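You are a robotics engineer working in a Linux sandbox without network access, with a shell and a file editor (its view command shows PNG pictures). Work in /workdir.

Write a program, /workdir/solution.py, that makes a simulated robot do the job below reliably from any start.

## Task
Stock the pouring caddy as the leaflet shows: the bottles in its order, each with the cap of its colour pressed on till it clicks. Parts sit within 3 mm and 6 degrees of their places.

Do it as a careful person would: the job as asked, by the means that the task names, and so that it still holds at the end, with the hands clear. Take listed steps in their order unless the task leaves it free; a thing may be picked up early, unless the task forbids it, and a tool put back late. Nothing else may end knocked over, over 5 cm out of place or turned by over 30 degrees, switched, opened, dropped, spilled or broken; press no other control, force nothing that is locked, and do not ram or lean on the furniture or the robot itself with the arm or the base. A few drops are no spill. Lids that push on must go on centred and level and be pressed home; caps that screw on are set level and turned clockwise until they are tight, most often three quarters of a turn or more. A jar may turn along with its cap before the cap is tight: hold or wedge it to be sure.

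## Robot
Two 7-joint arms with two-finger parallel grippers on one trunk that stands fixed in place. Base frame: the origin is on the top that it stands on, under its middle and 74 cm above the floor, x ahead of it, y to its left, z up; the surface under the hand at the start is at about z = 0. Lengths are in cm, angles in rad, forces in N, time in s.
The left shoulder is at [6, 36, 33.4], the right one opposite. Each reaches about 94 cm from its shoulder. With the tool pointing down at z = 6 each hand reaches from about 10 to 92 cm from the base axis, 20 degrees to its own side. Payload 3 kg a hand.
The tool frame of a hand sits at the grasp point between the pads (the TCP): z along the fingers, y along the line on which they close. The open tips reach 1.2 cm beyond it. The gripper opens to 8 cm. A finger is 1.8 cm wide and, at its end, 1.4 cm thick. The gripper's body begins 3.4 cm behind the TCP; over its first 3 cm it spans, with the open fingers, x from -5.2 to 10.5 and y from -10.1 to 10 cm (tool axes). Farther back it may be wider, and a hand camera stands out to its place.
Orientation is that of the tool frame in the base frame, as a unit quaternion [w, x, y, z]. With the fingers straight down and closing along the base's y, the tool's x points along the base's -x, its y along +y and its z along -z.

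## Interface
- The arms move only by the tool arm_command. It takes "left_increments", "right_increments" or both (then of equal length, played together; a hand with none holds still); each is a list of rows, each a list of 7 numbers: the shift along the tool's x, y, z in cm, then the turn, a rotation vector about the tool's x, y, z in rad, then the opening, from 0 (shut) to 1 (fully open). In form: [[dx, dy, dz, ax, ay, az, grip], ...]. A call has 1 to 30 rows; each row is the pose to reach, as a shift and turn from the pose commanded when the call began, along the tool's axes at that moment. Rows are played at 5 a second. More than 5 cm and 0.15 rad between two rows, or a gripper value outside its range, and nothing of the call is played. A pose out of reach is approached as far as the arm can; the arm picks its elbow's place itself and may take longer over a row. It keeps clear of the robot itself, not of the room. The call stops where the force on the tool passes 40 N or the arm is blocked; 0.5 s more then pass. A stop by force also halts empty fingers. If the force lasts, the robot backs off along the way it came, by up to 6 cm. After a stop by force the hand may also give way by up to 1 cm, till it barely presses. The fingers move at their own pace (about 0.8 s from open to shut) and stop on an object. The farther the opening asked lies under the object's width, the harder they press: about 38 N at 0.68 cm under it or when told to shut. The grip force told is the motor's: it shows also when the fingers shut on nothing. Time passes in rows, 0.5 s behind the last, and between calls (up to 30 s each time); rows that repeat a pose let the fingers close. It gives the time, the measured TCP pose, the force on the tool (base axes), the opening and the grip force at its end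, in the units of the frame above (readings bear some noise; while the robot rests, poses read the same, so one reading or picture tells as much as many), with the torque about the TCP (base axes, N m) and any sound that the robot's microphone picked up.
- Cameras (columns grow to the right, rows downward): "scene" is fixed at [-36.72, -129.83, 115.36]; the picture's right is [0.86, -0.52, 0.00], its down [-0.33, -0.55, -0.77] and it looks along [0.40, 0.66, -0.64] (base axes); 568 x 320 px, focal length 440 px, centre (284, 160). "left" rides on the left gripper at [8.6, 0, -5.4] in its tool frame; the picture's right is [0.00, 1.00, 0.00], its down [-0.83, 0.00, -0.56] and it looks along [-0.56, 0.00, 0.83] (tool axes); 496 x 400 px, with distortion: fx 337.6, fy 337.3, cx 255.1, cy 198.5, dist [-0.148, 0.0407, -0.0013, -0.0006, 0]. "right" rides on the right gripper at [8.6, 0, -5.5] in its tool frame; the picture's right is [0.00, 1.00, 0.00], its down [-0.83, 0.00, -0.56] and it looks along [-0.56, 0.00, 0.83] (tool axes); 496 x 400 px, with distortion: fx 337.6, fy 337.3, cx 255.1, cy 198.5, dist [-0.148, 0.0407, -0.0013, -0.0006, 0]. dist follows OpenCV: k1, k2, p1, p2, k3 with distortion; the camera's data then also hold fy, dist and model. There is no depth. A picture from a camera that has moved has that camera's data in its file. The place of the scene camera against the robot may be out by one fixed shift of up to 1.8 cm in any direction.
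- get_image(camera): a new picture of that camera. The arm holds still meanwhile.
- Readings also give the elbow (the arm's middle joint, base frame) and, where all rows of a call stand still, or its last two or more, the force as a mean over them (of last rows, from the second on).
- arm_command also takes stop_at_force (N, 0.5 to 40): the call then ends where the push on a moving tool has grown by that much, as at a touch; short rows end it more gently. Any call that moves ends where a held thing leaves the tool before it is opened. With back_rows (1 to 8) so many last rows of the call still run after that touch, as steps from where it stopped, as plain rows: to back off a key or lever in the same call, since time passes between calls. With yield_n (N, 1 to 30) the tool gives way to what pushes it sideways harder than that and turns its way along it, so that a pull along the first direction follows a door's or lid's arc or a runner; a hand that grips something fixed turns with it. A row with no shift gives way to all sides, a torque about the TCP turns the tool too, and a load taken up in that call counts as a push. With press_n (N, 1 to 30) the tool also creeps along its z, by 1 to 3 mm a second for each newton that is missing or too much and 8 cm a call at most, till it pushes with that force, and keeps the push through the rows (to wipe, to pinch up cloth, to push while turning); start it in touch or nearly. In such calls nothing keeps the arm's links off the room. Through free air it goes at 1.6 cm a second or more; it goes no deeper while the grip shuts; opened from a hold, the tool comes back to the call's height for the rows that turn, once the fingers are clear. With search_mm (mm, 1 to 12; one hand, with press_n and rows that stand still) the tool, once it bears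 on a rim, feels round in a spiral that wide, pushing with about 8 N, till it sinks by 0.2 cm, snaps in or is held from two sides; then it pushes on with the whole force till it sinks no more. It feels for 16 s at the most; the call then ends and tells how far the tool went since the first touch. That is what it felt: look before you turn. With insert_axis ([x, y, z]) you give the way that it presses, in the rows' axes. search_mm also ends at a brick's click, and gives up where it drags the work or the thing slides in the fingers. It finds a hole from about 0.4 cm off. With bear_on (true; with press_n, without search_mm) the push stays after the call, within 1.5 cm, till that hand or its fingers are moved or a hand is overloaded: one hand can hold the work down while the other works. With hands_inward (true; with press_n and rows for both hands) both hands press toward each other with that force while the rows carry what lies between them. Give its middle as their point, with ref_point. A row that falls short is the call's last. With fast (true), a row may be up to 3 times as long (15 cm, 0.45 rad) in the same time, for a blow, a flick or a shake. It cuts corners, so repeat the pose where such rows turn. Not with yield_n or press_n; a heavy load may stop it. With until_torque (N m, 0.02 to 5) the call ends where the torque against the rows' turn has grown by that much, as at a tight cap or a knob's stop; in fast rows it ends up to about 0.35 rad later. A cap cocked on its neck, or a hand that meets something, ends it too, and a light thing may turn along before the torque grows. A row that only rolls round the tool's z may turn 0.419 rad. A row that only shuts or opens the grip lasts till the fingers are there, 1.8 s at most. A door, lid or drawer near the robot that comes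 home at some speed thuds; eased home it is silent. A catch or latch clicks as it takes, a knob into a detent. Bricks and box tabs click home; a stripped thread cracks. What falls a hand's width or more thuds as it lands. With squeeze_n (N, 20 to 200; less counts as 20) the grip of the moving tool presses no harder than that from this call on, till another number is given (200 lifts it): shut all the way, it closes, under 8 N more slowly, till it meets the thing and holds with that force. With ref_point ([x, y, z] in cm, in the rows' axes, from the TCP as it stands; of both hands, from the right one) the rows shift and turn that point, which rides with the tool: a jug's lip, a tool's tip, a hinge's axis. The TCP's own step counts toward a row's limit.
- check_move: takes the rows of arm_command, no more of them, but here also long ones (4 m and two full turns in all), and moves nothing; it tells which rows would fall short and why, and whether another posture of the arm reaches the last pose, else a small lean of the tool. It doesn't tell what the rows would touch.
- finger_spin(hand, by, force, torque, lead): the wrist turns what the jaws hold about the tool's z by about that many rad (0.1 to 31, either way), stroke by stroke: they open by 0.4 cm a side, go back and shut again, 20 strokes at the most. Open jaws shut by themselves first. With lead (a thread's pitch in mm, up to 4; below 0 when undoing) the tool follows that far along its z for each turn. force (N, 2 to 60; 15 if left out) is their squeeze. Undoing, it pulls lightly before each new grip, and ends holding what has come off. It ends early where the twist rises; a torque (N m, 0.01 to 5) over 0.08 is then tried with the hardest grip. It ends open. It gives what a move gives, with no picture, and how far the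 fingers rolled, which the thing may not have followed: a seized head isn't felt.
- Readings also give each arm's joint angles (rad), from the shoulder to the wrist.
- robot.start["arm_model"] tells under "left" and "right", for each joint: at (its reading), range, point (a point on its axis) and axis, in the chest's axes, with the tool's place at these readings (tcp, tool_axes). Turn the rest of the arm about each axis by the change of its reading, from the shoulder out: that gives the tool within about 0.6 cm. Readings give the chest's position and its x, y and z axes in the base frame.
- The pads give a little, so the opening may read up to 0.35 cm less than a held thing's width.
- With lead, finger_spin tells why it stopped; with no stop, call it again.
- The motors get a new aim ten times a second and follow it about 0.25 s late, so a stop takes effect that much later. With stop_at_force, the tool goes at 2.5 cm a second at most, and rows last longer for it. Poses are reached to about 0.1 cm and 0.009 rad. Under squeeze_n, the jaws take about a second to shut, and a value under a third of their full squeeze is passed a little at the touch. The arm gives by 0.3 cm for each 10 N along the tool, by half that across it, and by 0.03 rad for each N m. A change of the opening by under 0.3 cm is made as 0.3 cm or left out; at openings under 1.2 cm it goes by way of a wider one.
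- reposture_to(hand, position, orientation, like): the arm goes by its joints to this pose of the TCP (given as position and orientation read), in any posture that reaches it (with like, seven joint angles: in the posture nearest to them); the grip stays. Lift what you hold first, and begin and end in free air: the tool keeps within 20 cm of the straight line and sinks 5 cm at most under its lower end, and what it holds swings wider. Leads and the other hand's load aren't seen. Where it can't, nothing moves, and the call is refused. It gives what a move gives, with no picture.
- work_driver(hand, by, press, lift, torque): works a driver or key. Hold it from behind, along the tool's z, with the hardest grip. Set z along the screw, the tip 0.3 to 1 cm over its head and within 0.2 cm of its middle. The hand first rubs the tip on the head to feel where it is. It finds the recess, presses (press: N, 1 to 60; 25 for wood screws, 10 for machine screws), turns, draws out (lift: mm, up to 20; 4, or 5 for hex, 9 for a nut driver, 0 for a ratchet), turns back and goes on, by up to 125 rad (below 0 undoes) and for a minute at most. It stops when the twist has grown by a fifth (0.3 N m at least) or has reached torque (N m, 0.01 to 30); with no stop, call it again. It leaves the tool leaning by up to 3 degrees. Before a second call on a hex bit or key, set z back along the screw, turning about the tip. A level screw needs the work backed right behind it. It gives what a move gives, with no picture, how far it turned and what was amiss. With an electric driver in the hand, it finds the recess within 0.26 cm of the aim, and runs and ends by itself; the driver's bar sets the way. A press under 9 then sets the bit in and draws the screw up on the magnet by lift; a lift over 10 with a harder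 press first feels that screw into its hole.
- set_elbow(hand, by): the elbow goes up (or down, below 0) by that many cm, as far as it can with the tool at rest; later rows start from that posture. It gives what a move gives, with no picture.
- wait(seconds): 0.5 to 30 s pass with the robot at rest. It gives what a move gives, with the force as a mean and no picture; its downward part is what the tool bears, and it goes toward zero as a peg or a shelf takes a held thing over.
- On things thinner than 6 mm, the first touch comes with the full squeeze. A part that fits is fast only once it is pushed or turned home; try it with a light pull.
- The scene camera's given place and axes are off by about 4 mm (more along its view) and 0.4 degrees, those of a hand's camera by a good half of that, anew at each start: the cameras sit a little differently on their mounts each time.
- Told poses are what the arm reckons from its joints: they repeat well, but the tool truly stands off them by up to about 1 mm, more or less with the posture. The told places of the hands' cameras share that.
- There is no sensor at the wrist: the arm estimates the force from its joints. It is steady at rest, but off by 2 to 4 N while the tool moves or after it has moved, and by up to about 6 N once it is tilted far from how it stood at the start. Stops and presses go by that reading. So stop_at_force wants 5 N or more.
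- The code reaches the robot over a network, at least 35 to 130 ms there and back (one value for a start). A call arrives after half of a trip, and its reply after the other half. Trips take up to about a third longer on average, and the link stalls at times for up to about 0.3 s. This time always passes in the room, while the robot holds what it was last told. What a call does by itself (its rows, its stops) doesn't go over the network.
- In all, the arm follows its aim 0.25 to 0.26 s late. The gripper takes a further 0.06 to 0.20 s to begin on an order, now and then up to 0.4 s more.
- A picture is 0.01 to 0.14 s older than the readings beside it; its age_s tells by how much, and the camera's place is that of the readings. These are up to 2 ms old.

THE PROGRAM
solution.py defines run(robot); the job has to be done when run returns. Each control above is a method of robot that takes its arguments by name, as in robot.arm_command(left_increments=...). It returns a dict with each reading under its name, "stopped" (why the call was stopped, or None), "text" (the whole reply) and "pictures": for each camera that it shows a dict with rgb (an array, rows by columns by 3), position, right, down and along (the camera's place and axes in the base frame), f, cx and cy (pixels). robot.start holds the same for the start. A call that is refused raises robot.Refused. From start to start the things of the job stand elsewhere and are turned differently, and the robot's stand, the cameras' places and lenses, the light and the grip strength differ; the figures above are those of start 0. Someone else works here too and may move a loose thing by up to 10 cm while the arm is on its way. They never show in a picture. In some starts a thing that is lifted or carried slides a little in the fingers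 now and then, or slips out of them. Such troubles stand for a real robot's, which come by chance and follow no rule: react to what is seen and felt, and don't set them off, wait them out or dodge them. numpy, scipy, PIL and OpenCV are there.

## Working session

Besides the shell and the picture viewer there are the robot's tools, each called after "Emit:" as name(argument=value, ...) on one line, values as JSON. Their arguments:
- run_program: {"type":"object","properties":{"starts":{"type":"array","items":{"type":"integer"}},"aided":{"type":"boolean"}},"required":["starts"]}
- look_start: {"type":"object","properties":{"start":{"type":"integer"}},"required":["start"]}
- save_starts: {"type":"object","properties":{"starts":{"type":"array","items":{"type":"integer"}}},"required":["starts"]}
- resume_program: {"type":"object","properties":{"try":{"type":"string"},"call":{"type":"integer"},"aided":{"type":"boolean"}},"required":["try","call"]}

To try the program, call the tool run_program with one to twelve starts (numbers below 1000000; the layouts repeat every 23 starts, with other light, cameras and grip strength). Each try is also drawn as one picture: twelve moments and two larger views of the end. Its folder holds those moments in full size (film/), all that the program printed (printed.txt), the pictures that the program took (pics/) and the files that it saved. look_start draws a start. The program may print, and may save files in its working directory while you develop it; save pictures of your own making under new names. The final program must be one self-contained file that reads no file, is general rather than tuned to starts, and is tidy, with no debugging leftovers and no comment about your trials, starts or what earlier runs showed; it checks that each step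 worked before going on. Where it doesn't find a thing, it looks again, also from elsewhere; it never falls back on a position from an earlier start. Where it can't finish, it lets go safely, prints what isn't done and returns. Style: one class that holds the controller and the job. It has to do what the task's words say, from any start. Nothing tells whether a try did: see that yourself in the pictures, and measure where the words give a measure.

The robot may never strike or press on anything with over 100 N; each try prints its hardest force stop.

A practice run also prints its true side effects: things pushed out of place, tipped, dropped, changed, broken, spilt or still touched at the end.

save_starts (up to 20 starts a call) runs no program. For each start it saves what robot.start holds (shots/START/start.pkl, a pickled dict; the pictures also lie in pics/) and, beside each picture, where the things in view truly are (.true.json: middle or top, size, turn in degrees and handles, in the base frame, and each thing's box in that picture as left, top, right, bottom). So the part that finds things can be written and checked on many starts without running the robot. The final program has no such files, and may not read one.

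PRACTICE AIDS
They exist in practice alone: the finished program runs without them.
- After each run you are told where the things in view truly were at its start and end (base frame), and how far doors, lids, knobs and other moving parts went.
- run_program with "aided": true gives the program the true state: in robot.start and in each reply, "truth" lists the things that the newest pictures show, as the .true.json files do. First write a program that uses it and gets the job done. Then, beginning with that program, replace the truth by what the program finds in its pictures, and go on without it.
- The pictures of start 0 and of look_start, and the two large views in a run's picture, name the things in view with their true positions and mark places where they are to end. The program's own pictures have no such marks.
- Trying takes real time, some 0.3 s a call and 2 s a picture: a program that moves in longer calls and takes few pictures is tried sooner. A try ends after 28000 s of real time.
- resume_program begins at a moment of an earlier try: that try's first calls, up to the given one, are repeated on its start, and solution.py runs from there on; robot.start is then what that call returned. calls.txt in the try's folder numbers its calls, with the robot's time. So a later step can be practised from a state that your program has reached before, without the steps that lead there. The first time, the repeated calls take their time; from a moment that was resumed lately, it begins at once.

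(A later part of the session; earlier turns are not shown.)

```bash
cd /workdir; cat src/30_kit.py; cat dev/hook.py; ls dev runs
```

```text
# ----------------------------------------------------------------------------------- the kit

# A convex piece of a thing's outline. Its colour gates the search for its edges ("own" is the
# thing's colour); light is +1 or -1 if it is known to be lighter or darker than what is around it.
Part = namedtuple("Part", "points colour light", defaults=("own", 0))
# A way to hold a thing: the tool's pose in the thing's frame and the width between the pads.
# In a loose grip the thing may twist, so that is good only for taking it to a handier place.
Grip = namedtuple("Grip", "pose width cost loose", defaults=(False,))
# A hollow thing has the same outline in so many poses turned about its y. Its mouth tells them apart:
# the points inside are darker than those on the rim by more than shade.
Mouth = namedtuple("Mouth", "twins rim inside shade", defaults=(0.15,))
ROUND = 24
UPRIGHT, ON_SIDE, ON_FACE, ON_HEAD = np.eye(4), turn("y", -np.pi / 2), turn("x", np.pi / 2), turn("y", np.pi)
ACROSS = turn("z", np.pi / 2)


def lathe(*profile, at=(0, 0)):
    return np.array([(at[0] + r * np.cos(a), at[1] + r * np.sin(a), z) for r, z in profile for a in around(32)])


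def block(width, depth, *heights, at=(0, 0)):
    return np.array([(at[0] + i * width / 2, at[1] + j * depth / 2, z) for i in (-1, 1) for j in (-1, 1) for z in heights])


def border(width, depth, height):
    """Points round a rectangle."""
    ring = lathe((1, 0))
    return ring / np.abs(ring).max(1, keepdims=True) * (width / 2, depth / 2, 0) + height * UP


def blade(*profile):
    """A 3 mm plate in the xz plane, from half widths and heights."""
    return np.array([(i * half, j * 0.15, z) for half, z in profile for i in (-1, 1) for j in (-1, 1)])


def grips(width, *ways, cost=0.0, frame=UPRIGHT):
    """Grips that close along y, from (tilt in degrees toward x, TCP x, TCP z), each with the camera on either side."""
    return [Grip(frame @ shift(x, 0, z) @ turn("y", np.radians(tilt)) @ DOWN @ turn("z", side), width, cost + min(abs(tilt) / 15, 3))
            for tilt, x, z in ways for side in (0, np.pi)]


def all_round(width, *spots, frame=UPRIGHT):
    """Grips on each of the spots (x, z), tilted from above to below."""
    return grips(width, *((tilt, x, z) for tilt in range(0, 181, 15) for x, z in spots), cost=2, frame=frame)


def edge_grips(width, *heights):
    """Grips across a plate at those heights, so shallow that the fingertips' lowest corners stay clear of what it lies on."""
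    ways = [(tilt, 1.2 * np.sin(a) + 0.9 * abs(np.cos(a)) - 0.09, z + 1.2 * np.cos(a) - 0.9 * np.sin(a) * np.sign(90 - tilt))
            for tilt in (10, 25, 40, 45, 52, 60, 90, 120, 135) for a in [np.radians(tilt)] for z in heights]
    return grips(width, *ways, cost=2, frame=ACROSS)


def opening_for(grip):
    return max(grip.width + 0.9, 1.3)


def is_over_table(tools, grip):
    """In which of the tool poses the hand points downward and is clear of the table."""
    spheres = hand_spheres(opening_for(grip))
    return (tools[:, 2, 2] < -0.4) & ((carry(tools, spheres[:, :3])[..., 2] - spheres[:, 3]).min(1) > 0.05)


def with_load(spheres, thing, grip):
    own = thing.shape.spheres
    return np.vstack([spheres, np.c_[carry(inverse(grip.pose), own[:, :3]), own[:, 3]]])


@dataclass(frozen=True, eq=False)
class Shape:
    """A kind of thing, in a frame that stands on the middle of its foot as it does in the caddy."""
    name: str
    parts: list
    solids: list
    spins: int = 2       # Turns about z under which it looks the same.
    grips: list = ()
    lies: list = (UPRIGHT,)  # How it can rest on a table, the usual way first.
    entry: float = 2.1   # Height over its seat at which it starts to slide in.
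    drop: float = 0.5    # Height over its seat at which it may be let go.
    sure: float = 0.15   # Score from which a sighting of it counts.
    spares: list = ()    # More grips, for when it has fallen over or is hemmed in.
    squeeze: int = 200
    lever: float = 9.0   # Gripped farther than this to the side of its middle, it pivots by its weight.
    corner: tuple = ()   # For sharp edges: x and y of the corner that goes in first, negated for a socket,
    cant: float = 0.7    # and how much lower than the far side that corner is held.
    mouth: Mouth = None

    @cached_property
    def points(self):
        return np.vstack([part.points for part in self.parts])

    @cached_property
    def middle(self):
        return (self.points.min(0) + self.points.max(0)) / 2

    @cached_property
    def radius(self):
        return norm(self.points - self.middle).max()

    @cached_property
    def clearing(self):
        """How far a hand goes straight up from it, or with it, before it may go sideways."""
        return max(self.entry, 1.8) + 0.8

    @cached_property
    def probes(self):
        """Points spread through its first part."""
        points = self.parts[0].points
        return points[np.random.default_rng(0).integers(len(points), size=(60, 3))].mean(1)

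    @cached_property
    def skin(self):
        """Its outermost points and some between them."""
        rng = np.random.default_rng(0)
        pairs, shares = self.points[rng.integers(len(self.points), size=(2, 120))], rng.uniform(size=(120, 1))
        return np.vstack([self.points[::1 + len(self.points) // 80], shares * pairs[0] + (1 - shares) * pairs[1]])

    @cached_property
    def turns(self):
        return turn("z", around(self.spins))

    @cached_property
    def spare_grips(self):
        """The spares in which the open hand is clear of the thing."""
        hands = [hand_spheres(opening_for(grip)) for grip in self.spares]
        return [grip for grip, hand in zip(self.spares, hands) if Solids(self.solids).room(carry(grip.pose[None], hand[:, :3]), hand[:, 3]) > 0.2]

    @cached_property
    def ways_in(self):
        """For each corner that can lead: that corner, and the poses over the rim that edge it in.

        They are: canted above the opening, the corner dipped into it, the corner pressed against
        the opening's sides, upright, and centred.
        """
        ways, dip = [], 0.65 * self.cant
        for spin, side in itertools.product(self.turns[::max(self.spins // 12, 1)], (1, -1)):
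            half = np.array([side * self.corner[0], self.corner[1], 0])
            corner, slope, outward = carry(spin, [half * np.sign(self.corner[0]), np.divide(
                self.cant / 2 * np.sign(self.corner[0]), half, out=np.zeros(3), where=half != 0), np.sign(half)])
            canted = shift(*corner) @ motion(np.r_[0, 0, 0, np.cross(UP, slope)]) @ shift(*-corner)
            steps = shifts([out * outward - depth * UP for out, depth in ((-0.3, -0.3), (-0.3, dip), (0.2, dip), (0.2, dip + 0.25), (0, dip + 0.45))])
            ways.append((corner, steps @ ([canted] * 3 + [UPRIGHT] * 2)))
        return ways

    @cached_property
    def rests(self):
        """Its poses on a table, with its middle over the origin."""
        centred = [pose @ shift(*-self.middle) for pose in self.lies]
        return [shift(z=-carry(pose, self.points)[:, 2].min()) @ pose for pose in centred]

    def best_rest(self, grip):
        """The index of the first rest in which a hand with that grip is clear of the table."""
        return next((index for index, rest in enumerate(self.rests) if is_over_table(rest @ self.turns @ grip.pose, grip).any()), len(self.rests))

    @cached_property
    def spheres(self):
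        half = self.points.max(0) - self.middle
        radius = half.min() if half.min() > 0.5 else 0.6
        spots = [np.linspace(radius - size, size - radius, int(np.ceil(size / radius - 0.1))) if size > 1.1 * radius else [0] for size in half]
        return np.array([(*self.middle + spot, 1.15 * radius + 0.1) for spot in itertools.product(*spots)])


ORDER = ("green", "red", "yellow", "purple", "orange", "blue")
DECK, FLOOR, RACK_TOP = 3.2, 1.1, 2.5
SURFACES = np.array([0, RACK_TOP, DECK])
WELLS = [(u, 4.2) for u in (-13.5, -8.1, -2.7, 2.7, 8.1, 13.5)]
POCKET, CUP_HOLE, STRAINER_HOLE, POST = (-11.8, -3.4), (-3.6, -3.4), (3.2, -3.4), (10.0, -3.4)
SLOTS = [(15.5, -1.6), (15.5, -5.2)]
RIBS = (-1.3, 1.3)
RACK_SLOTS = [shift(u, 0, 0.5) @ turn("z", np.pi / 2) for u in (-7.5, -2.5, 2.5, 7.5)]

CADDY = Shape(
    "caddy",
    [Part(block(35.6, 15, 0, DECK), light=-1), Part(block(35.6, 15, DECK), None), Part(block(3.18, 3.18, 4.2, at=POST), None, 1),
     Part(block(7.94, 5.14, DECK, at=POCKET), None), *(Part(block(1.87, 0.42, DECK, at=at), None, -1) for at in SLOTS),
     *(Part(lathe((r, DECK), at=at), None) for at, r in [(CUP_HOLE, 1.96), (STRAINER_HOLE, 1.25)] + [(at, 1.85) for at in WELLS])],
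    [box((-17.8, -7.5, 0), (17.8, 7.5, DECK)), box((-1.6, -1.6, DECK), (1.6, 1.6, 4.2), shift(*POST))], spins=1, sure=0.3)
LEAFLET = Shape("leaflet", [Part(block(15, 42, 0, at=(7.5, 0)))], [box((0, -21.5, 0), (13, 21.5, 30.5), turn("y", np.pi / 6))])
RACK = Shape("rack", [Part(block(19, 6, RACK_TOP), None), Part(block(19, 6, 0, RACK_TOP), None, -1)],
             [box((-9.5, -3, 0), (9.5, 3, RACK_TOP))], spins=1)
BOTTLE = Shape(
    "bottle",
    [Part(lathe((1.7, 0), (1.8, 0.15), (1.8, 6.0), (1.65, 6.5), (1.2, 7.0))),
     Part(lathe((1.13, 7.0), (1.13, 8.0)), "white"), Part(lathe((0.48, 8.0), (0.2, 9.8)), "white")],
    [drum(1.8, 0, 6.4), drum(1.4, 6.4, 7), drum(1.13, 7, 8), drum(0.4, 8, 9.8)], ROUND,
    grips(2.26, (0, 0, 8.25), (20, 0.2, 8.45), (35, 0.4, 8.5)) + grips(3.6, (45, 0.3, 5.5), cost=1), [UPRIGHT, ON_SIDE], sure=0.11,
    spares=grips(2.26, (50, 0.4, 8.4), (63, 0.4, 8.3), cost=2) + all_round(3.6, (0.3, 1.5), (0.3, 3.5), (0.3, 5.5)), squeeze=20, lever=3.0)
CAP = Shape(
    "cap", [Part(lathe((0.85, 0), (0.85, 2.15), (0.65, 2.4))), Part(lathe((0.85, 0), (0.85, 2.15)), None)], [drum(0.85, 0, 2.4)], ROUND,
    grips(1.7, (0, 0, 1.9), (45, 0.75, 1.55), (90, 0.5, 1.2), (135, 0.2, 0.9), (180, 0, 0.5)),
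    [ON_SIDE, UPRIGHT, ON_HEAD], entry=1.8, drop=0, sure=0.29, mouth=Mouth(2, lathe((0.65, 0)), lathe((0.2, 0))))
SPLIT_CUP = Shape(
    "split cup", [Part(block(5, 7.8, 0, 5), None), Part(block(5, 7.8, 5), None, 1)],
    [box((-2.5, -3.9, 0), (2.5, 3.9, 0.3))] + [box(low, high, turn("z", side)) for side in (0, np.pi) for low, high in (
        ((2.2, -3.9, 0), (2.5, 3.9, 5)), ((-2.5, 3.6, 0), (2.5, 3.9, 5)))],
    grips=grips(0.3, (0, 0, 4.7), *((side * tilt, side * x, 4.9) for tilt, x in ((20, 0.4), (40, 0.8)) for side in (-1, 1)), frame=shift(y=3.75)),
    lies=[UPRIGHT, ON_SIDE, ON_FACE, ON_HEAD], sure=0.3, corner=(2.5, 3.9), mouth=Mouth(4, border(4.7, 7.5, 5), border(3.4, 6.2, 5)),
    spares=all_round(5, (0, 0.5), (0, 4.5), (2.9, 0.6), (2.9, 4.4), frame=ACROSS))
DIVIDER = Shape(
    "divider", [Part(blade((2.15, 0), (2.15, 4.9), (1.1, 6.6)))], [box((-2.15, -0.15, 0), (2.15, 0.15, 5.7)), box((-1.4, -0.15, 5.7), (1.4, 0.15, 6.6))],
    grips=grips(0.3, (0, 0, 6.3)) + grips(0.3, (12, 2.2, 5.4), (18, 2.1, 5.6), (25, 2.0, 5.8), (35, 1.7, 6.1), cost=0.5),
    lies=[ON_FACE], entry=4.7, drop=3.5, corner=(2.15, 0), spares=edge_grips(4.3, 4.3))
STIRRER = Shape(
    "stirrer", [Part(block(1.8, 0.3, 0, 11.5), None)], [box((-0.9, -0.15, 0), (0.9, 0.15, 11.5))],
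    grips=grips(0.3, *((tilt, 0, 10.6) for tilt in (0, 20, 40, 60))) + grips(1.8, (0, 0, 10.6), (20, 0, 10.6), (40, 0, 10.6), cost=2, frame=ACROSS),
    lies=[ON_FACE], sure=0.3, corner=(0.9, 0), cant=0.6, spares=edge_grips(1.8, 10.5, 6.5, 1.0))
CANVAS = Shape(
    "canvas", [Part(block(5, 5, 0, 1.8), light=-1)], [box((-2.5, -2.5, 0), (2.5, 2.5, 1.8))], 4,
    grips(5, (0, 0, 1.45), (0, 1.2, 1.7), (20, 0, 1.7), (20, 1.2, 1.7), (35, 0.8, 1.7), (50, 0.8, 1.7)), [UPRIGHT, ON_SIDE, ON_HEAD],
    entry=1.0, drop=0, sure=0.25, corner=(-1.65, -1.65), cant=0.45, mouth=Mouth(2, border(4.1, 4.1, 0), border(1.6, 1.6, 0)),
    spares=all_round(5, (0, 0.3), (2.1, 0.3), (2.1, 1.5)), squeeze=30)
STRAINER = Shape(
    "strainer", [Part(lathe((2.4, 4.4), (2.4, 5.3))), Part(lathe((1.1, 0), (1.2, 0.2), (1.2, 2.4)))],
    [drum(1.2, 0, 2.6), drum(1.8, 2.6, 4.0), drum(2.4, 4.0, 5.3)], ROUND, grips(4.8, (0, 0, 5.1), (20, 0, 5.2), (35, 0, 5.2), (50, 0, 5.2)),
    [UPRIGHT, turn("y", -1.29), ON_HEAD], spares=all_round(4.8, (0.2, 4.85)) + all_round(2.4, (0.2, 0.6)), squeeze=20)
MEASURING_CUP = Shape(
    "measuring cup", [Part(lathe((1.9, 0), (1.9, 4.8)))], [drum(1.9, 0, 4.8)], ROUND,
    grips(3.8, (0, 0, 4.4), (20, 0, 4.4), (35, 0, 4.4), (50, 0, 4.4)), [UPRIGHT, ON_SIDE, ON_HEAD],
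    sure=0.2, corner=(1.9, 0), mouth=Mouth(2, lathe((1.76, 4.8)), lathe((1.2, 4.8)), 0.03),
    spares=all_round(3.8, (0.3, 0.4), (0.3, 2.4), (0.3, 4.4)), squeeze=20)
PLATES = (DIVIDER, STIRRER)
PAD_PROFILE = [(0.947, -0.589)] + [(0.377 + 0.57 * np.cos(a), 0.566 + 0.57 * np.sin(a)) for a in np.linspace(0, np.pi / 2, 5)]
PADS = Shape("open pads", [Part(np.array([(i * x, side * y, z) for x, z in PAD_PROFILE for i in (-1, 1) for y in (4.04, 4.91)]), None, -1)
                           for side in (-1, 1)], [])


@dataclass(eq=False)
class Thing:
    shape: Shape
    colour: str
    pose: np.ndarray = None   # None while it is lost or in a hand.
    host: "Thing" = None      # What it belongs in or on,
    seat: np.ndarray = None   # and where, in that thing's frame.
    base: "Thing" = None      # What it is in or on now.

    def __str__(self):
        return f"{self.colour} {self.shape.name}"

    @property
    def middle(self):
        return carry(self.pose, [self.shape.middle])[0]

    @property
    def probes(self):
        return carry(self.pose, self.shape.probes)

    @property
    def solids(self):
        return [solid._replace(pose=self.pose @ solid.pose) for solid in self.shape.solids]

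    @property
    def is_level(self):
        """Tells if it is taken to lie in one of its rests."""
        return np.isclose(np.array(self.shape.lies)[:, 2, 2], self.pose[2, 2], 0, 1e-6).any()

    @property
    def goal(self):
        return self.host.pose @ self.seat


def stock_list(caddy):
    """The things that go into the caddy, in the order of the leaflet's steps."""
    def thing(shape, colour, host, at, height, angle=0.0):
        return Thing(shape, colour, None, host, shift(*at, height) @ turn("z", angle))

    bottles = [thing(BOTTLE, colour, caddy, well, FLOOR) for colour, well in zip(ORDER, WELLS)]
    cup = thing(SPLIT_CUP, "white", caddy, POCKET, FLOOR, np.pi / 2)
    return [*bottles, *(thing(CAP, bottle.colour, bottle, (0, 0), 8.0) for bottle in bottles),
            cup, *(thing(DIVIDER, "teal", cup, (0, rib), 0.3) for rib in RIBS),
            thing(CANVAS, "black", caddy, POST, DECK), thing(STRAINER, "pink", caddy, STRAINER_HOLE, FLOOR),
            thing(MEASURING_CUP, "sky", caddy, CUP_HOLE, FLOOR), *(thing(STIRRER, "birch", caddy, slot, FLOOR) for slot in SLOTS)]




# ==== DEV HOOK (not in the final build)
import pickle as _pickle, time as _time, traceback as _tb, base64 as _b64, zlib as _zlib
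np.set_printoptions(precision=2, suppress=True, linewidth=220)
_LOG = open("log.txt", "w", buffering=1) if __name__ != "__off__" else None
_print = print
def print(*a): _print(*a, file=_LOG)
_NAMES = {"caddy": "pouring caddy", "split cup": "split cup", "divider": "cup divider", "stirrer": "paint stirrer",
          "measuring cup": "measuring cup", "strainer": "flower strainer", "canvas": "small black canvas"}


class _Recorder:
    def __init__(self, robot, first=0):
        self._r, self.log, self.n = robot, [], first
        self.Refused, self.start = robot.Refused, robot.start
        self.log.append(("start", {}, self.slim(robot.start)))
        self.truth = robot.start.get("truth")
        self.first = first

    @staticmethod
    def slim(r):
        r = dict(r)
        if r.get("pictures"):
            r["pictures"] = {c: {k: v for k, v in p.items() if k != "rgb"} for c, p in r["pictures"].items()}
        return r

    def __getattr__(self, name):
        def f(**kw):
            self.n += 1
            try:
                r = getattr(self._r, name)(**kw)
            except self._r.Refused as e:
                self.log.append((name, kw, str(e))); print(f"  [{self.n}] REFUSED", name, str(e)[:150])
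                raise
            self.log.append((name, kw, self.slim(r)))
            if r.get("truth") is not None: self.truth = r["truth"]
            if r.get("stopped"): print(f"  [{self.n}] STOP {name}: {r['stopped'].split('; the commanded')[0].replace('the force on the tool changed by as much as was asked', 'touch')}")
            if r.get("heard"): print(f"  [{self.n}] HEARD {r['heard']}")
            for line in (r.get("text") or "").split("\n"):
                if line and not line.startswith(("head pan", "clock", "left", "right", "chest", "stops so far", "heard")) and name != "get_image" and "stopped" not in line[:10].lower(): print(f"  [{self.n}] TEXT {line[:200]}")
            return r
        return f


_clearest, _scores = clearest, []
def clearest(*s):
    _scores.append(np.array([x.score for x in s])); return _clearest(*s)


_openness, _open = openness, []
def openness(*a):
    _open.append(_openness(*a)); return _open[-1]


class _Dev(CaddyStocker):
    current = None
    notes, states, t0 = [], {}, _time.time()

    def say(self, *a):
        print(f"  [{self.robot.n}]", *a)

    def true_of(self, thing, near):
        name = _NAMES.get(thing.shape.name) or f"{thing.colour} {'paint bottle' if thing.shape is BOTTLE else 'spout cap'}"
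        T = [t for t in self.robot.truth or [] if t["name"] == name]
        return min(T, key=lambda t: norm(np.array(t["centre"]) - near), default=None)

    def err(self, thing):
        if thing is None or thing.pose is None: return ""
        t = self.true_of(thing, thing.middle)
        return f"{thing} err {thing.middle - t['centre']} tilt {t['tilt']}" if t else ""

    def plain(self):
        index = lambda t: None if t is None else self.things.index(t)
        return dict(things=[(t.pose, index(t.base)) for t in self.things], mount={h: m.copy() for h, m in self.mount.items()},
                    load=self.load and (index(self.load.thing), self.load.hand, tuple(self.load.grip)), wood=dict(self.wood))

    def picture(self, hand):
        p = super().picture(hand)
        self.notes.append((self.robot.n, self.plain()))
        return p

    def plan_pick(self, thing, avoid=()):
        t = _time.process_time(); r = super().plan_pick(thing, avoid)
        if not r: return self.say(f"no pick for {thing} {thing.middle}")
        self.say(f"pick {thing} {thing.middle} {r.hand} lean {np.degrees(lean(r.pose @ r.grip.pose @ DOWN)):.0f} w{r.grip.width} cost {r.cost:.1f} q{r.posture} cpu {_time.process_time() - t:.1f}")
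        return r

    def resight(self, thing, picture, solids, doubt=1):
        r = super().resight(thing, picture, solids, doubt)
        if thing is self.current or r.score < 0.6 * thing.shape.sure or thing is self.caddy and norm((r.pose - thing.pose)[:3, 3]) > 0.15: self.say(f"resight {thing} {r.score:.2f} d {six_of(inverse(thing.pose) @ r.pose) * (1, 1, 1, 57.3, 57.3, 57.3)}")
        return r

    def settle(self, hand, goal, point, tolerance):
        n = self.robot.n; super().settle(hand, goal, point, tolerance)
        self.say(f"settle x{self.robot.n - n} miss {(carry(goal, [point]) - carry(self.tool(hand), [point]))[0]} rot {six_of(inverse(goal) @ self.tool(hand))[3:] * 57.3}", self.err(self.current) if not self.load else "")

    def aim(self, host):
        g = self.load.grip.pose; h = host and host.pose
        _scores.clear(); super().aim(host)
        d = six_of(inverse(self.load.grip.pose) @ g)
        self.say(f"aim {_scores[0]} gap {self.read(self.load.hand, 'finger_gap'):.2f} dgrip {d[:3]} {d[3:] * 57.3} dhost {host and (host.pose - h)[:3, 3]}", self.err(self.held()), self.err(host))

    def place(self, put, host):
        self.say(f"put {'seat' if host else 'stopover'} {put.pose[:3, 3]} cost {put.cost:.1f} q{put.posture}")
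        super().place(put, host)

    def set_fingers(self, hand, opening, **options):
        if self.load and opening > 0:
            self.say(f"release at {self.held().pose[:3, 3] - self.load.thing.goal[:3, 3]} F {self.read(hand, 'wrist_force')}")
        super().set_fingers(hand, opening, **options)

    def edge_in(self, rim):
        self._rim = rim
        try: return super().edge_in(rim)
        finally: self._rim = None

    _rim = None
    def glide(self, hand, *goals, **options):
        r = super().glide(hand, *goals, **options)
        if r and "falls short" in r: self.say("SHORT", six_of(inverse(goals[-1]) @ self.tool(hand)), self.posture(hand))
        if self._rim is not None and options.get("stride") == 0.2:
            d = six_of(inverse(self._rim) @ self.held().pose); g = six_of(inverse(self._rim) @ goals[-1] @ inverse(self.load.grip.pose))
            self.say(f"edge at {d[:3]} {(d[3:] * 57.3).round(1)} lag {(d - g)[:3]} F {self._rim[:3, :3].T @ self.read(hand, 'wrist_force')}")
        return r

    def check_seat(self, thing, pictures):
        super().check_seat(thing, pictures)
        self.say("seated", thing, thing in self.done, _scores[-1], self._fit.pose is not None and six_of(inverse(thing.goal) @ self._fit.pose) * (1, 1, 1, 57.3, 57.3, 57.3), self.err(thing) if len(pictures) == 1 else "")

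    def sight_seated(self, thing, pictures):
        self._fit = super().sight_seated(thing, pictures); return self._fit

    def locate(self, thing, pictures, grid):
        t = _time.process_time(); _scores.append(None); super().locate(thing, pictures, grid)
        self.say("locate", thing, _scores[-1], thing.pose is not None and f"{thing.middle} lean {np.degrees(lean(thing.pose)):.0f} level {thing.is_level} base {thing.base}", self.err(thing), f"cpu {_time.process_time() - t:.0f}")

    def face(self, thing):
        _open.clear(); old = thing.pose; super().face(thing)
        self.say("face", thing, np.array(_open), f"lean {np.degrees(lean(old)):.0f} -> {np.degrees(lean(thing.pose)):.0f}", self.err(thing))

    def inspect(self):
        print(f"== [{self.robot.n}] inspect"); self.current = None; super().inspect()

    def step(self, thing):
        self.current = thing
        if not self.load:
            st = self.plain(); index = self.things.index
            st.update(reading={k: v for k, v in self.reading.items() if k not in ("pictures", "truth")}, opening=dict(self.opening), done=[index(t) for t in self.done], unfaced=[index(t) for t in self.unfaced],
                      last_seen={index(t): v for t, v in self.last_seen.items()}, room=[tuple(s) for s in self.room_solids], grid=(self.grid[0, 0], self.grid[-1, -1]), free=np.packbits(self.free),
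                      data={k: v for k, v in self.pad_views["left"][0].data.items() if k != "rgb"}, thing=index(thing))
            self.states[self.robot.n] = st
        print(f"== [{self.robot.n}] t={self.reading['clock']:.0f} real={_time.time() - self.t0:.0f} {thing}")
        super().step(thing)

    def restore(self, st):
        T = self.things
        for t, (pose, base) in zip(T, st["things"]): t.pose, t.base = pose, None if base is None else T[base]
        self.load = st["load"] and Load(T[st["load"][0]], st["load"][1], Grip(*st["load"][2]))
        self.mount, self.wood, self.opening = st["mount"], st["wood"], st["opening"]
        self.reading = {**st["reading"], **self.reading}
        self.done, self.last_seen = {T[i] for i in st["done"]}, {T[i]: v for i, v in st["last_seen"].items()}
        self.unfaced = {T[i] for i in st['unfaced']} if 'unfaced' in st else {t for t in self.stock if t.shape.mouth and T.index(t) not in st['faced']}
        self.room_solids = [Solid(*s) for s in st["room"]]
        self.grid = table_grid(st["grid"][0], st["grid"][1] + CELL / 2)
        self.free = np.unpackbits(st["free"])[:self.grid[..., 0].size].reshape(self.grid.shape[:2]).astype(bool)
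        view = Picture({**st["data"], "rgb": np.zeros((400, 496, 3), np.uint8)}, "left", np.eye(4), CAMERA, [])
        self.pad_views = {h: [view] * 5 for h in HANDS}

    def start_up(self):
        if not _STATE: super().start_up()

    def survey(self):
        if _STATE: return self.restore(_STATE)
        super().survey()
        print("survey: missing", [str(t) for t in self.things if t.pose is None], "caddy", self.caddy.middle)

    def put_in(self, thing):
        i = self.stock.index(thing)
        if thing in self.done or _STATE and i + 3 < _STATE["thing"]: return
        if _ONLY is None or i in _ONLY: super().put_in(thing)

    def work(self):
        global PASSES
        if _ONLY is not None: PASSES = 1
        super().work()


def run(robot):
    r = _Recorder(robot, _FIRST)
    c = _Dev(r)
    try:
        c.work()
    except Exception:
        _tb.print_exc(file=_LOG); _tb.print_exc(file=__import__("sys").stdout)
    _print("not done:", [str(t) for t in c.stock if t not in c.done])
    _print(f"END calls {r.n} t={c.reading['clock']:.0f} real={_time.time() - c.t0:.0f} cpu={_time.process_time():.0f}")
    _pickle.dump(dict(log=r.log, first=r.first, notes=c.notes, states=c.states), open("rec.pkl", "wb"))


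dev:
all.py
armev.pkl
b.sh
base.py
build.py
capaims.pkl
d1.py
data.py
dims.py
e1.py
e2.py
e3.py
e4.py
e5.py
e8.py
ed.py
ed1.py
f.py
gaps.pkl
h.py
hook.py
ins.py
kin.py
lib.py
lint.py
meas.py
mont.py
mounts.pkl
p.sh
postures.pkl
q.py
rec.py
sb.py
slips.py
st.py
t1.py
t10.py
t11.py
t12.py
t13.py
t14.py
t15.py
t16.py
t17.py
t18.py
t19.py
t2.py
t20.py
t21.py
t22.py
t23.py
t24.py
t25.py
t26.py
t27.py
t28.py
t29.py
t3.py
t30.py
t31.py
t32.py
t33.py
t34.py
t35.py
t36.py
t37.py
t38.py
t39.py
t4.py
t40.py
t40.sh
t41.py
t42.py
t43.py
t44.py
t45.py
t46.py
t5.py
t50.py
t51.py
t52.py
t53.py
t54.py
t55.py
t56.py
t57.py
t58.py
t59.py
t6.py
t60.py
t61.py
t62.py
t63.py
t64.py
t65.py
t66.py
t67.py
t68.py
t69.py
t69a.py
t7.py
t70.py
t71.py
t72.py
t73.py
t74.py
t8.py
t9.py
tip.py
v.py
world0.pkl
world1.pkl
world10.pkl
world11.pkl
world12.pkl
world13.pkl
world14.pkl
world15.pkl
world17.pkl
world18.pkl
world19.pkl
world2.pkl
world20.pkl
world21.pkl
world22.pkl
world3.pkl
world4.pkl
world5.pkl
world6.pkl
world7.pkl
world8.pkl
world9.pkl
x_side.py
x_survey.py
z.py
zz.py

runs:
003_start0
004_start0
005_start0
006_start0
007_start0
007_start9
008_start1
008_start10
008_start11
008_start12
008_start2
008_start3
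008_start4
008_start5
008_start6
008_start7
008_start8
009_start13
009_start14
009_start15
009_start16
009_start17
009_start18
009_start19
009_start20
009_start21
009_start22
010_start0
011_start0
012_start0
012_start10
012_start6
013_start6
014_start0
014_start1
014_start10
014_start11
014_start2
014_start3
014_start4
014_start5
014_start6
014_start7
014_start8
014_start9
015_start10
015_start11
015_start2
015_start5
015_start6
015_start8
016_start1
016_start10
016_start13
016_start16
016_start18
016_start20
016_start4
016_start5
016_start6
016_start8
017_start1
017_start15
017_start18
017_start20
017_start5
017_start6
018_start0
018_start10
018_start11
018_start14
018_start19
018_start2
018_start22
018_start3
018_start4
018_start7
018_start8
018_start9
019_start0
020_start4
021_start0
021_start1
021_start11
021_start13
021_start16
021_start20
021_start22
021_start5
021_start8
021_start9
022_start23
022_start24
022_start27
022_start28
022_start29
022_start34
022_start35
022_start36
022_start37
022_start38
022_start42
022_start45
```

```bash
cd /workdir; cat dev/b.sh dev/q.py dev/v.py dev/st.py dev/sb.py dev/ed.py dev/build.py; cp -r src src_ctx11; ls runs/022_start34 runs/022_start34/pics | head -20
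```

```text
#!/bin/bash
# b.sh RUN a b : brief log
W=${W:-135} /workdir/dev/p.sh $1 $2 $3 | grep -v "${X:-resight\|settle\|^==\|edge at\|TEXT\|neither\|release}" | sed 's/^ \[[0-9]*\] no pick/no pick/' | awk '!/^no pick/ || !s[$0]++' | uniq
"q.py RUN a:b : per-call joints, tcp and text"
from v import *
R=Run(sys.argv[1]); a,b=map(int,sys.argv[2].split(':'))
for n in range(a,b+1):
    nm,kw,r=R.log[n-R.first]
    if nm in('get_image','wait'): continue
    h=[x for x in HANDS if x+'_increments' in kw or kw.get('hand')==x][0]; rows=kw.get(h+'_increments',[])
    if isinstance(r,str): print(n,h[0],'REFUSED',np.array(kw.get('like',0))); continue
    extra=[l[:150] for l in r['text'].split('\n') if not l.startswith(('left_','right_','clock','chest','stops so'))]
    print(n,h[0],nm[:4],len(rows) or np.array(kw['like']),np.array(r[h+'_position']).round(1),np.array(r[h+'_joint angles']),*extra)
"v.py RUN a:b|i,j cols scale [crop=x0,y0,x1,y1] [draw] : montage of a run's pictures -> pics/m.png"
from lib import *
import os
class Run:
    def __init__(s,name):
        s.dir=sorted(glob.glob(f'/workdir/runs/{name}'))[-1]; d=pickle.load(open(s.dir+'/rec.pkl','rb')); s.log,s.first,s.notes,s.states=d['log'],d['first'],dict(d['notes']),d['states']
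        s.files=sorted((f for f in glob.glob(s.dir+'/pics/*.png') if not os.path.basename(f).startswith('000')),key=lambda f:int(os.path.basename(f).split('_')[0]))
        s.shots=[i+s.first for i,(n,k,r) in enumerate(s.log) if n=='get_image']; s.files=s.files[-len(s.shots):]
    def reading(s,n):
        rd={}
        for nm,k,r in s.log[:n-s.first+1]:
            if isinstance(r,dict): rd.update(r)
        return rd
    def world(s,n):
        st=s.notes[n]; c=CaddyStocker(type('R',(),dict(start=s.reading(n))))
        for t,(p,b) in zip(c.things,st['things']): t.pose,t.base=p,None if b is None else c.things[b]
        c.mount,c.wood=st['mount'],st['wood']; c.load=st['load'] and Load(c.things[st['load'][0]],st['load'][1],Grip(*st['load'][2]))
        for h in HANDS: c.opening[h]=float(c.read(h,'finger_gap'))
        return c
    def picture(s,n):
        c=s.world(n); h=s.log[n-s.first][1]['camera']; d=dict(s.log[n-s.first][2]['pictures'][h]); d['rgb']=cv2.imread(s.files[s.shots.index(n)])[...,::-1].copy()
        T=c.tool(h); arms=arm_solids(OTHER[h],c.posture(OTHER[h]),-3.4)+arm_solids(h,c.posture(h))[:12]
        return Picture(d,h,T,c.mount[h],finger_solids(T,c.read(h,'finger_gap'))+TRUNK+arms,c.wood[h])
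    def truth(s,n): return s.log[n-s.first][2].get('truth')
    def pick(s,spec):
        if ':' in spec: a,b=map(int,spec.split(':')); return [n for n in s.shots if a<=n<=b]
        return [min(s.shots,key=lambda n:abs(n-int(k))) for k in spec.split(',')]
if __name__=='__main__':
    R=Run(sys.argv[1]); ims=[]; sc=float(sys.argv[4]); o=dict((a+'=').split('=')[:2] for a in sys.argv[5:])
    for n in R.pick(sys.argv[2]):
        P=R.picture(n); c=R.world(n)
        T=[t for t in c.things if t.pose is not None and t is not c.leaflet]+([c.held()] if c.load and c.load.hand==P.hand else []) if 'draw' in o else []
        im=cv2.resize(P.data['rgb'],None,fx=sc,fy=sc,interpolation=cv2.INTER_CUBIC if sc>1 else cv2.INTER_AREA)
        for t in T:
            if P.shows(t.probes).any():
                pts=outline(P,t,c.solids(t))[0]
                for u in (P.project(pts)+.5)*sc-.5 if len(pts) else []: cv2.circle(im,tuple(np.int32(u*16)),10,(0,255,0),-1,shift=4)
        im=np.ascontiguousarray(im[::-1,::-1])
        if 'crop' in o: x0,y0,x1,y1=(int(int(v)*sc) for v in o['crop'].split(',')); im=im[y0:y1,x0:x1].copy()
        cv2.putText(im,str(n),(3,14),0,.5,(255,0,0),1); ims.append(im)
    mont(ims,int(sys.argv[3]),'/workdir/pics/m.png',1)
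"restore(RUN, n): controller as it was at the last step start <= n"
from v import *
import time
_runs={}
def restore(run,n):
    R=_runs.get(run) or _runs.setdefault(run,Run(run)); n=max(k for k in R.states if k<=n); st=R.states[n]
    c=CaddyStocker(type('R',(),dict(start=st['reading']))); T=c.things
    for t,(pose,base) in zip(T,st['things']): t.pose,t.base=pose,None if base is None else T[base]
    c.mount,c.wood,c.opening=st['mount'],st['wood'],dict(st['opening'])
    c.done,c.last_seen={T[i] for i in st['done']},{T[i]:v for i,v in st['last_seen'].items()}
    c.room_solids=[Solid(*s) for s in st['room']]; c.grid=table_grid(st['grid'][0],st['grid'][1]+CELL/2)
    c.free=np.unpackbits(st['free'])[:c.grid[...,0].size].reshape(c.grid.shape[:2]).astype(bool)
    c.pad_views={h:[Picture({**st['data'],'rgb':np.zeros((400,496,3),np.uint8)},'left',np.eye(4),CAMERA,[])]*5 for h in HANDS}
    return c
def show(r): return r and f"{r.hand} lean {np.degrees(lean(r.pose@r.grip.pose@DOWN)):.0f} w{r.grip.width} cost {r.cost:.1f} q{r.posture}"
def topview(c,path='/workdir/pics/m.png',S=7,marks=()):
    lo=c.grid[0,0,:2]; hi=c.grid[-1,-1,:2]; g=table_grid(lo,hi,1/S*2)
    im=cv2.resize(np.uint8(c.free*60+120),g.shape[1::-1],interpolation=0)[...,None].repeat(3,2)
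    for z,col in ((0.8,(230,200,120)),(4.5,(200,120,60)),(8,(200,40,40)),(20,(60,0,90))):
        r=Solids(c.solids()+c.room_solids+TRUNK).room((g+z*UP).reshape(-1,1,3),np.zeros(1)).reshape(g.shape[:2]); im[r<0]=col
    for m in marks: cv2.circle(im,tuple(np.int32((np.array(m[:2])-lo)[::-1]*S/2)),7,(0,255,0),1)
    im=cv2.resize(im[::-1,::-1],None,fx=1.6,fy=1.6); cv2.imwrite(path,im[...,::-1]); return im
"sb.py RUNPREFIX : setbacks per start, collapsed"
import sys,glob,re,itertools
for d in sorted(glob.glob(f'/workdir/runs/{sys.argv[1]}_start*'),key=lambda d:int(d.split('start')[1])):
    n=0; ev=[]
    for l in open(d+'/log.txt'):
        m=re.match(r'(== | +)\[(\d+)\]',l)
        if m: n=m.group(2)
        if 'thud' in l: ev.append((n,'THUD'))
        elif l.startswith('survey') and "missing []" not in l: ev.append((n,l.split('caddy')[0].strip()))
        elif 'seated False' in l: ev.append((n,'unseated'))
        elif re.match(r'[a-z]+ [a-z ]+: ',l) and not l.startswith(('survey','not done')):
            t,w=l.strip().split(': ',1); w=w.replace('the '+t,'it').replace('neither hand can take it to its place','NOPLAN').replace('is no longer where it was','GONE').replace('is not in the fingers','EMPTY').replace('stopped in row','row').split('; the commanded')[0]
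            ev.append((n,f'{t}: {w[:70]}'))
        elif 'Error' in l: ev.append((n,l.strip()[:60]))
    print(d.split('_')[-1],' | '.join(f'[{g[0][0]}] {k}'+(f' x{len(g)}' if len(g)>1 else '') for k,g in ((k,list(g)) for k,g in itertools.groupby(ev,key=lambda e:e[1]))))
def sub(p, old, new, count=1):
    p='/workdir/src/'+p; s=open(p).read(); assert old in s, (p, old[:60]); open(p,'w').write(s.replace(old,new,count))
def cut(p, a, b, new):
    p='/workdir/src/'+p; s=open(p).read(); i=s.index(a); j=s.index(b,i) if b else len(s); open(p,'w').write(s[:i]+new+s[j:])
"usage: build.py final | dev [only=0,1,2] [resume=RUN:CALL (my numbering)] [exp=FILE]"
import sys,glob,pickle,base64,zlib
src=''.join(open(f).read() for f in sorted(glob.glob('/workdir/src/[0-9]*.py')))
if sys.argv[1]=='dev':
    o=dict(a.split('=') for a in sys.argv[2:]); src+=open('/workdir/dev/hook.py').read()
    src+=f"_ONLY = {eval('['+o['only']+']') if 'only' in o else None}\n"
    if 'resume' in o:
        run,call=o['resume'].split(':'); call=int(call); d=pickle.load(open(f'/workdir/runs/{run}/rec.pkl','rb'))
        k=max(n for n in d['states'] if n<=call); st=d['states'][k]; log=d['log'][:call-d['first']+1]
        for n,note in d['notes']:
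            if k<n<=call: st.update(note)
        for nm,kw,r in log:
            if isinstance(r,dict): st['reading'].update({a:b for a,b in r.items() if a not in('pictures','truth')})
            for h in('left','right'):
                if h+'_increments' in kw: st['opening'][h]=kw[h+'_increments'][-1][6]*8
        theirs=d.get('skew',0); theirs+=sum(isinstance(r,str) for _,_,r in log)
        print('resume_program call =',call-theirs)
        src+=f"_FIRST = {call-theirs}\n_STATE = _pickle.loads(_zlib.decompress(_b64.b64decode({base64.b64encode(zlib.compress(pickle.dumps(st)))!r})))\n"
    else: src+="_FIRST, _STATE = 0, None\n"
    if 'exp' in o: src+=open(o['exp']).read()
compile(src,'s','exec'); open('/workdir/solution.py','w').write(src); print(len(src.split('\n')),'lines')
runs/022_start34:
calls.txt
film
film.png
log.txt
pics
printed.txt
solution.py

runs/022_start34/pics:
000_left.json
000_left.png
000_right.json
000_right.png
000_scene.json
000_scene.png
011_left.json
011_left.png
014_left.json
014_left.png
```

```bash
cd /workdir; grep -n -A45 "orange cap" runs/022_start34/log.txt | tail -70 | cut -c1-220
```

```text
372:  [314] resight orange cap 0.01 d [ 0.   -0.11  0.12 -1.32 -0.   -0.  ]
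373:red cap: the orange cap is no longer where it was
374-== [314] t=476 real=561 red cap
375-  [315] TEXT head pan, tilt: [-0.08, 1.138]
376-  [316] TEXT head pan, tilt: [-0.08, 1.138]
377-  [318] TEXT head pan, tilt: [-0.08, 1.138]
378-  [319] TEXT head pan, tilt: [-0.08, 1.138]
379-  [321] TEXT head pan, tilt: [-0.08, 1.138]
380-  [322] TEXT head pan, tilt: [-0.08, 1.138]
381-  [323] TEXT head pan, tilt: [-0.08, 1.138]
382-  [324] TEXT head pan, tilt: [-0.08, 1.138]
383-  [325] TEXT head pan, tilt: [-0.08, 1.138]
384-  [326] TEXT head pan, tilt: [-0.08, 1.138]
385:  [327] locate orange cap [0.   0.11] False  cpu 8
386-  [328] TEXT head pan, tilt: [-0.08, 1.138]
387-  [329] TEXT head pan, tilt: [-0.08, 1.138]
388-  [331] TEXT head pan, tilt: [-0.08, 1.138]
389-  [332] TEXT head pan, tilt: [-0.08, 1.138]
390-  [334] TEXT head pan, tilt: [-0.08, 1.138]
391-  [335] REFUSED reposture_to it found no way there; nothing moved
392-  [336] TEXT head pan, tilt: [-0.08, 1.138]
393-  [337] TEXT head pan, tilt: [-0.08, 1.138]
394-  [338] TEXT head pan, tilt: [-0.08, 1.138]
395-  [339] TEXT head pan, tilt: [-0.08, 1.138]
396-  [340] TEXT head pan, tilt: [-0.08, 1.138]
397-  [341] TEXT head pan, tilt: [-0.08, 1.138]
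398-  [342] TEXT head pan, tilt: [-0.08, 1.138]
399-  [343] TEXT head pan, tilt: [-0.08, 1.138]
400-  [344] TEXT head pan, tilt: [-0.08, 1.138]
401:  [345] locate orange cap [0.  0.1] False  cpu 9
402-  [346] TEXT head pan, tilt: [-0.08, 1.138]
403-  [347] TEXT head pan, tilt: [-0.08, 1.138]
404-  [349] TEXT head pan, tilt: [-0.08, 1.138]
405-  [350] TEXT head pan, tilt: [-0.08, 1.138]
406-  [351] TEXT head pan, tilt: [-0.08, 1.138]
407-  [353] TEXT head pan, tilt: [-0.08, 1.138]
408-  [354] TEXT head pan, tilt: [-0.08, 1.138]
409:  [355] locate orange cap [0.   0.14] False  cpu 10
410-  [356] TEXT head pan, tilt: [-0.08, 1.138]
411-  [357] TEXT head pan, tilt: [-0.08, 1.138]
412-  [358] TEXT head pan, tilt: [-0.08, 1.138]
413-  [360] TEXT head pan, tilt: [-0.08, 1.138]
414-  [361] TEXT head pan, tilt: [-0.08, 1.138]
415-  [362] TEXT head pan, tilt: [-0.08, 1.138]
416-  [364] TEXT head pan, tilt: [-0.08, 1.138]
417-  [365] TEXT head pan, tilt: [-0.08, 1.138]
418-  [366] TEXT head pan, tilt: [-0.08, 1.138]
419-  [367] TEXT head pan, tilt: [-0.08, 1.138]
420-  [368] TEXT head pan, tilt: [-0.08, 1.138]
421-  [369] TEXT head pan, tilt: [-0.08, 1.138]
```

```bash
cd /workdir; ls runs/022_start34/pics | grep png | tr '\n' ' ' | cut -c1-1500; echo; grep -v "head pan" runs/022_start34/log.txt | sed -n 1,12p | cut -c1-200; grep -v "head pan" runs/022_start34/log.txt | tail -32 | cut -c1-200; cat runs/022_start34/pics/011_left.json | head -c 700; tail -3 runs/022_start34/calls.txt; cat runs/022_start34/printed.txt | tail
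```

```text
000_left.png 000_right.png 000_scene.png 011_left.png 014_left.png 018_left.png 021_left.png 025_left.png 028_left.png 032_left.png 035_left.png 044_right.png 048_right.png 053_right.png 057_right.png 067_right.png 071_right.png 080_right.png 085_right.png 088_right.png 097_right.png 100_right.png 109_right.png 113_right.png 117_right.png 125_right.png 129_right.png 139_right.png 142_right.png 146_right.png 154_right.png 157_right.png 169_right.png 174_right.png 177_right.png 186_right.png 189_right.png 197_right.png 204_right.png 207_right.png 217_right.png 220_right.png 232_right.png 239_right.png 242_right.png 252_right.png 255_right.png 264_right.png 267_right.png 270_right.png 274_right.png 278_right.png 281_right.png 290_right.png 293_right.png 305_right.png 316_left.png 319_left.png 328_left.png 331_left.png 339_left.png 342_left.png 352_right.png 355_right.png 359_right.png 362_right.png 369_left.png 373_left.png 376_left.png 388_right.png 392_right.png 396_right.png 399_right.png 403_right.png 408_right.png 415_left.png 

survey: missing [] caddy [30.68 -6.35  2.1 ]
== [40] t=54 real=87 green bottle
  [40] pick green bottle [31.92 41.07  4.9 ] right lean 20 w2.26 cost 2.7 q[ 1.06  0.76  0.25  1.35 -0.21  0.7   0.04] cpu 1.5
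  [44] resight green bottle 0.34 d [ 0.13 -0.05  0.    0.    0.    0.  ]
  [47] resight green bottle 0.17 d [-0.    0.03  0.    0.    0.    0.  ]
  [49] settle x1 miss [ 0.01  0.03 -0.06] rot [ 0.02  0.28 -0.07] green bottle err [ 0.05 -0.06  0.  ] tilt 0
  [51] put seat [35.76  6.84  1.1 ] cost 2.2 q[ 1.   -0.02 -0.03  2.54  0.02  0.27 -0.03]
  [55] resight brown caddy 0.65 d [ 0.2   0.11  0.    0.    0.   -0.04]
  [55] aim [0.24 0.24 0.24] gap 2.23 dgrip [-0.01  0.   -0.02] [-0.15 -0.98  0.06] dhost [ 0.09 -0.21  0.  ] green bottle err [ 0.   -0.03  0.02] tilt 0 brown caddy err [-0.03 -0.16  0.  ] tilt 0
  [58] aim [0.22 0.22 0.22] gap 2.23 dgrip [-0.  0.  0.] [ 0.08  0.12 -0.03] dhost [0.05 0.   0.  ] green bottle err [ 0.01 -0.01 -0.03] tilt 1 brown caddy err [ 0.03 -0.16  0.  ] tilt 0
  [60] settle x1 miss [ 0.03  0.02 -0.03] rot [0.04 0.4  0.02] 
  [61] release at [0.02 0.06 0.01] F [ 0.8 -1.   3.9]
  [253] aim [0.56 0.57 0.57] gap 1.54 dgrip [-0.02 -0.   -0.03] [ 0.05 -0.49 -0.05] dhost [0.07 0.13 0.03]  green bottle err [0.19 0.07 0.03] tilt 0
  [256] aim [0.58 0.58 0.57] gap 1.54 dgrip [-0. -0. -0.] [ 0.04 -0.01 -0.04] dhost [-0. -0. -0.]  green bottle err [0.19 0.07 0.03] tilt 0
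  [257] settle x0 miss [-0.02  0.02  0.03] rot [-0.17  0.4   0.16] 
  [258] STOP arm_command: stopped in row 6 (right hand): touch
  [259] STOP arm_command: stopped in row 8 (right hand): touch
  [260] STOP arm_command: stopped in row 10 (right hand): touch
  [260] HEARD snap
  [260] release at [0.09 0.05 0.05] F [ 1.2 -1.4  0.9]
== [263] t=385 real=437 red cap
  [267] resight red cap 0.70 d [ 0.    0.01  0.04  2.3  -0.    0.  ]
  [267] face red cap [0.43 0.  ] lean 90 -> 90 red cap err [ 0.04  0.01 -0.05] tilt 90
  [267] pick red cap [15.04 -3.79  0.85] left lean 5 w2.8 cost 9.1 q[-0.35  0.77  1.58  2.58 -0.95  0.93 -1.69] cpu 3.3
  [277] resight red cap 0.57 d [ 0.   -0.02 -0.01  1.29 -0.    0.  ]
  [280] resight red cap 0.59 d [ 0.    0.2  -0.01 -0.57 -0.   -0.  ]
  [281] settle x0 miss [ 0.08 -0.04  0.  ] rot [-0.07  0.23 -0.09] red cap err [-0.09  0.11 -0.05] tilt 90
  [283] put stopover [41.15 18.8   0.85] cost 10.8 q[ 0.2  -0.12  0.24  2.79  0.15  0.39 -0.48]
  [288] resight brown caddy 0.22 d [-0.01 -0.34  0.    0.    0.   -0.06]
  [288] resight brown caddy 0.22 d [-0.02 -0.34  0.    0.    0.   -0.08]
  [288] aim [0.54 0.62 0.6 ] gap 2.41 dgrip [-0.  0.  0.] [0. 0. 0.] dhost None red cap err [ 0.01 -0.07 -0.04] tilt 90 
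  [291] aim [0.67 0.73 0.71] gap 2.41 dgrip [-0.  0.  0.] [0. 0. 0.] dhost None red cap err [-0.01 -0.1   0.02] tilt 90 
  [292] settle x0 miss [-0.04 -0.01 -0.01] rot [-0.02  0.13 -0.1 ] 
  [293] release at [ 5.75 17.3  -8.27] F [-0.1 -0.2  1.4]
== [296] t=441 real=508 red cap
  [311] locate red cap [0.   0.58] [41.76 19.89  0.85] lean 90 level True base None red cap err [ 0.06 -0.01  0.05] tilt 88 cpu 7
  [314] resight red cap 0.72 d [ 0.   -0.01 -0.04  0.01 -0.    0.  ]
  [314] resight orange cap 0.01 d [ 0.   -0.11  0.12 -1.32 -0.   -0.  ]
red cap: the orange cap is no longer where it was
== [314] t=476 real=561 red cap
  [327] locate orange cap [0.   0.11] False  cpu 8
  [335] REFUSED reposture_to it found no way there; nothing moved
  [345] locate orange cap [0.  0.1] False  cpu 9
  [355] locate orange cap [0.   0.14] False  cpu 10
{"position": [16.73, 17.97, 46.54], "right": [0.5, 0.8661, -0.0004], "down": [0.8399, -0.4848, 0.244], "along": [0.2111, -0.1223, -0.9698], "f": 337.6, "cx": 255.1, "cy": 198.5, "fy": 337.3, "dist": [-0.148, 0.0407, -0.0013, -0.0006, 0], "model": "radial", "age_s": 0.039}367 584.6 s reposture_to
368 585.7 s wait
369 585.8 s get_image
```

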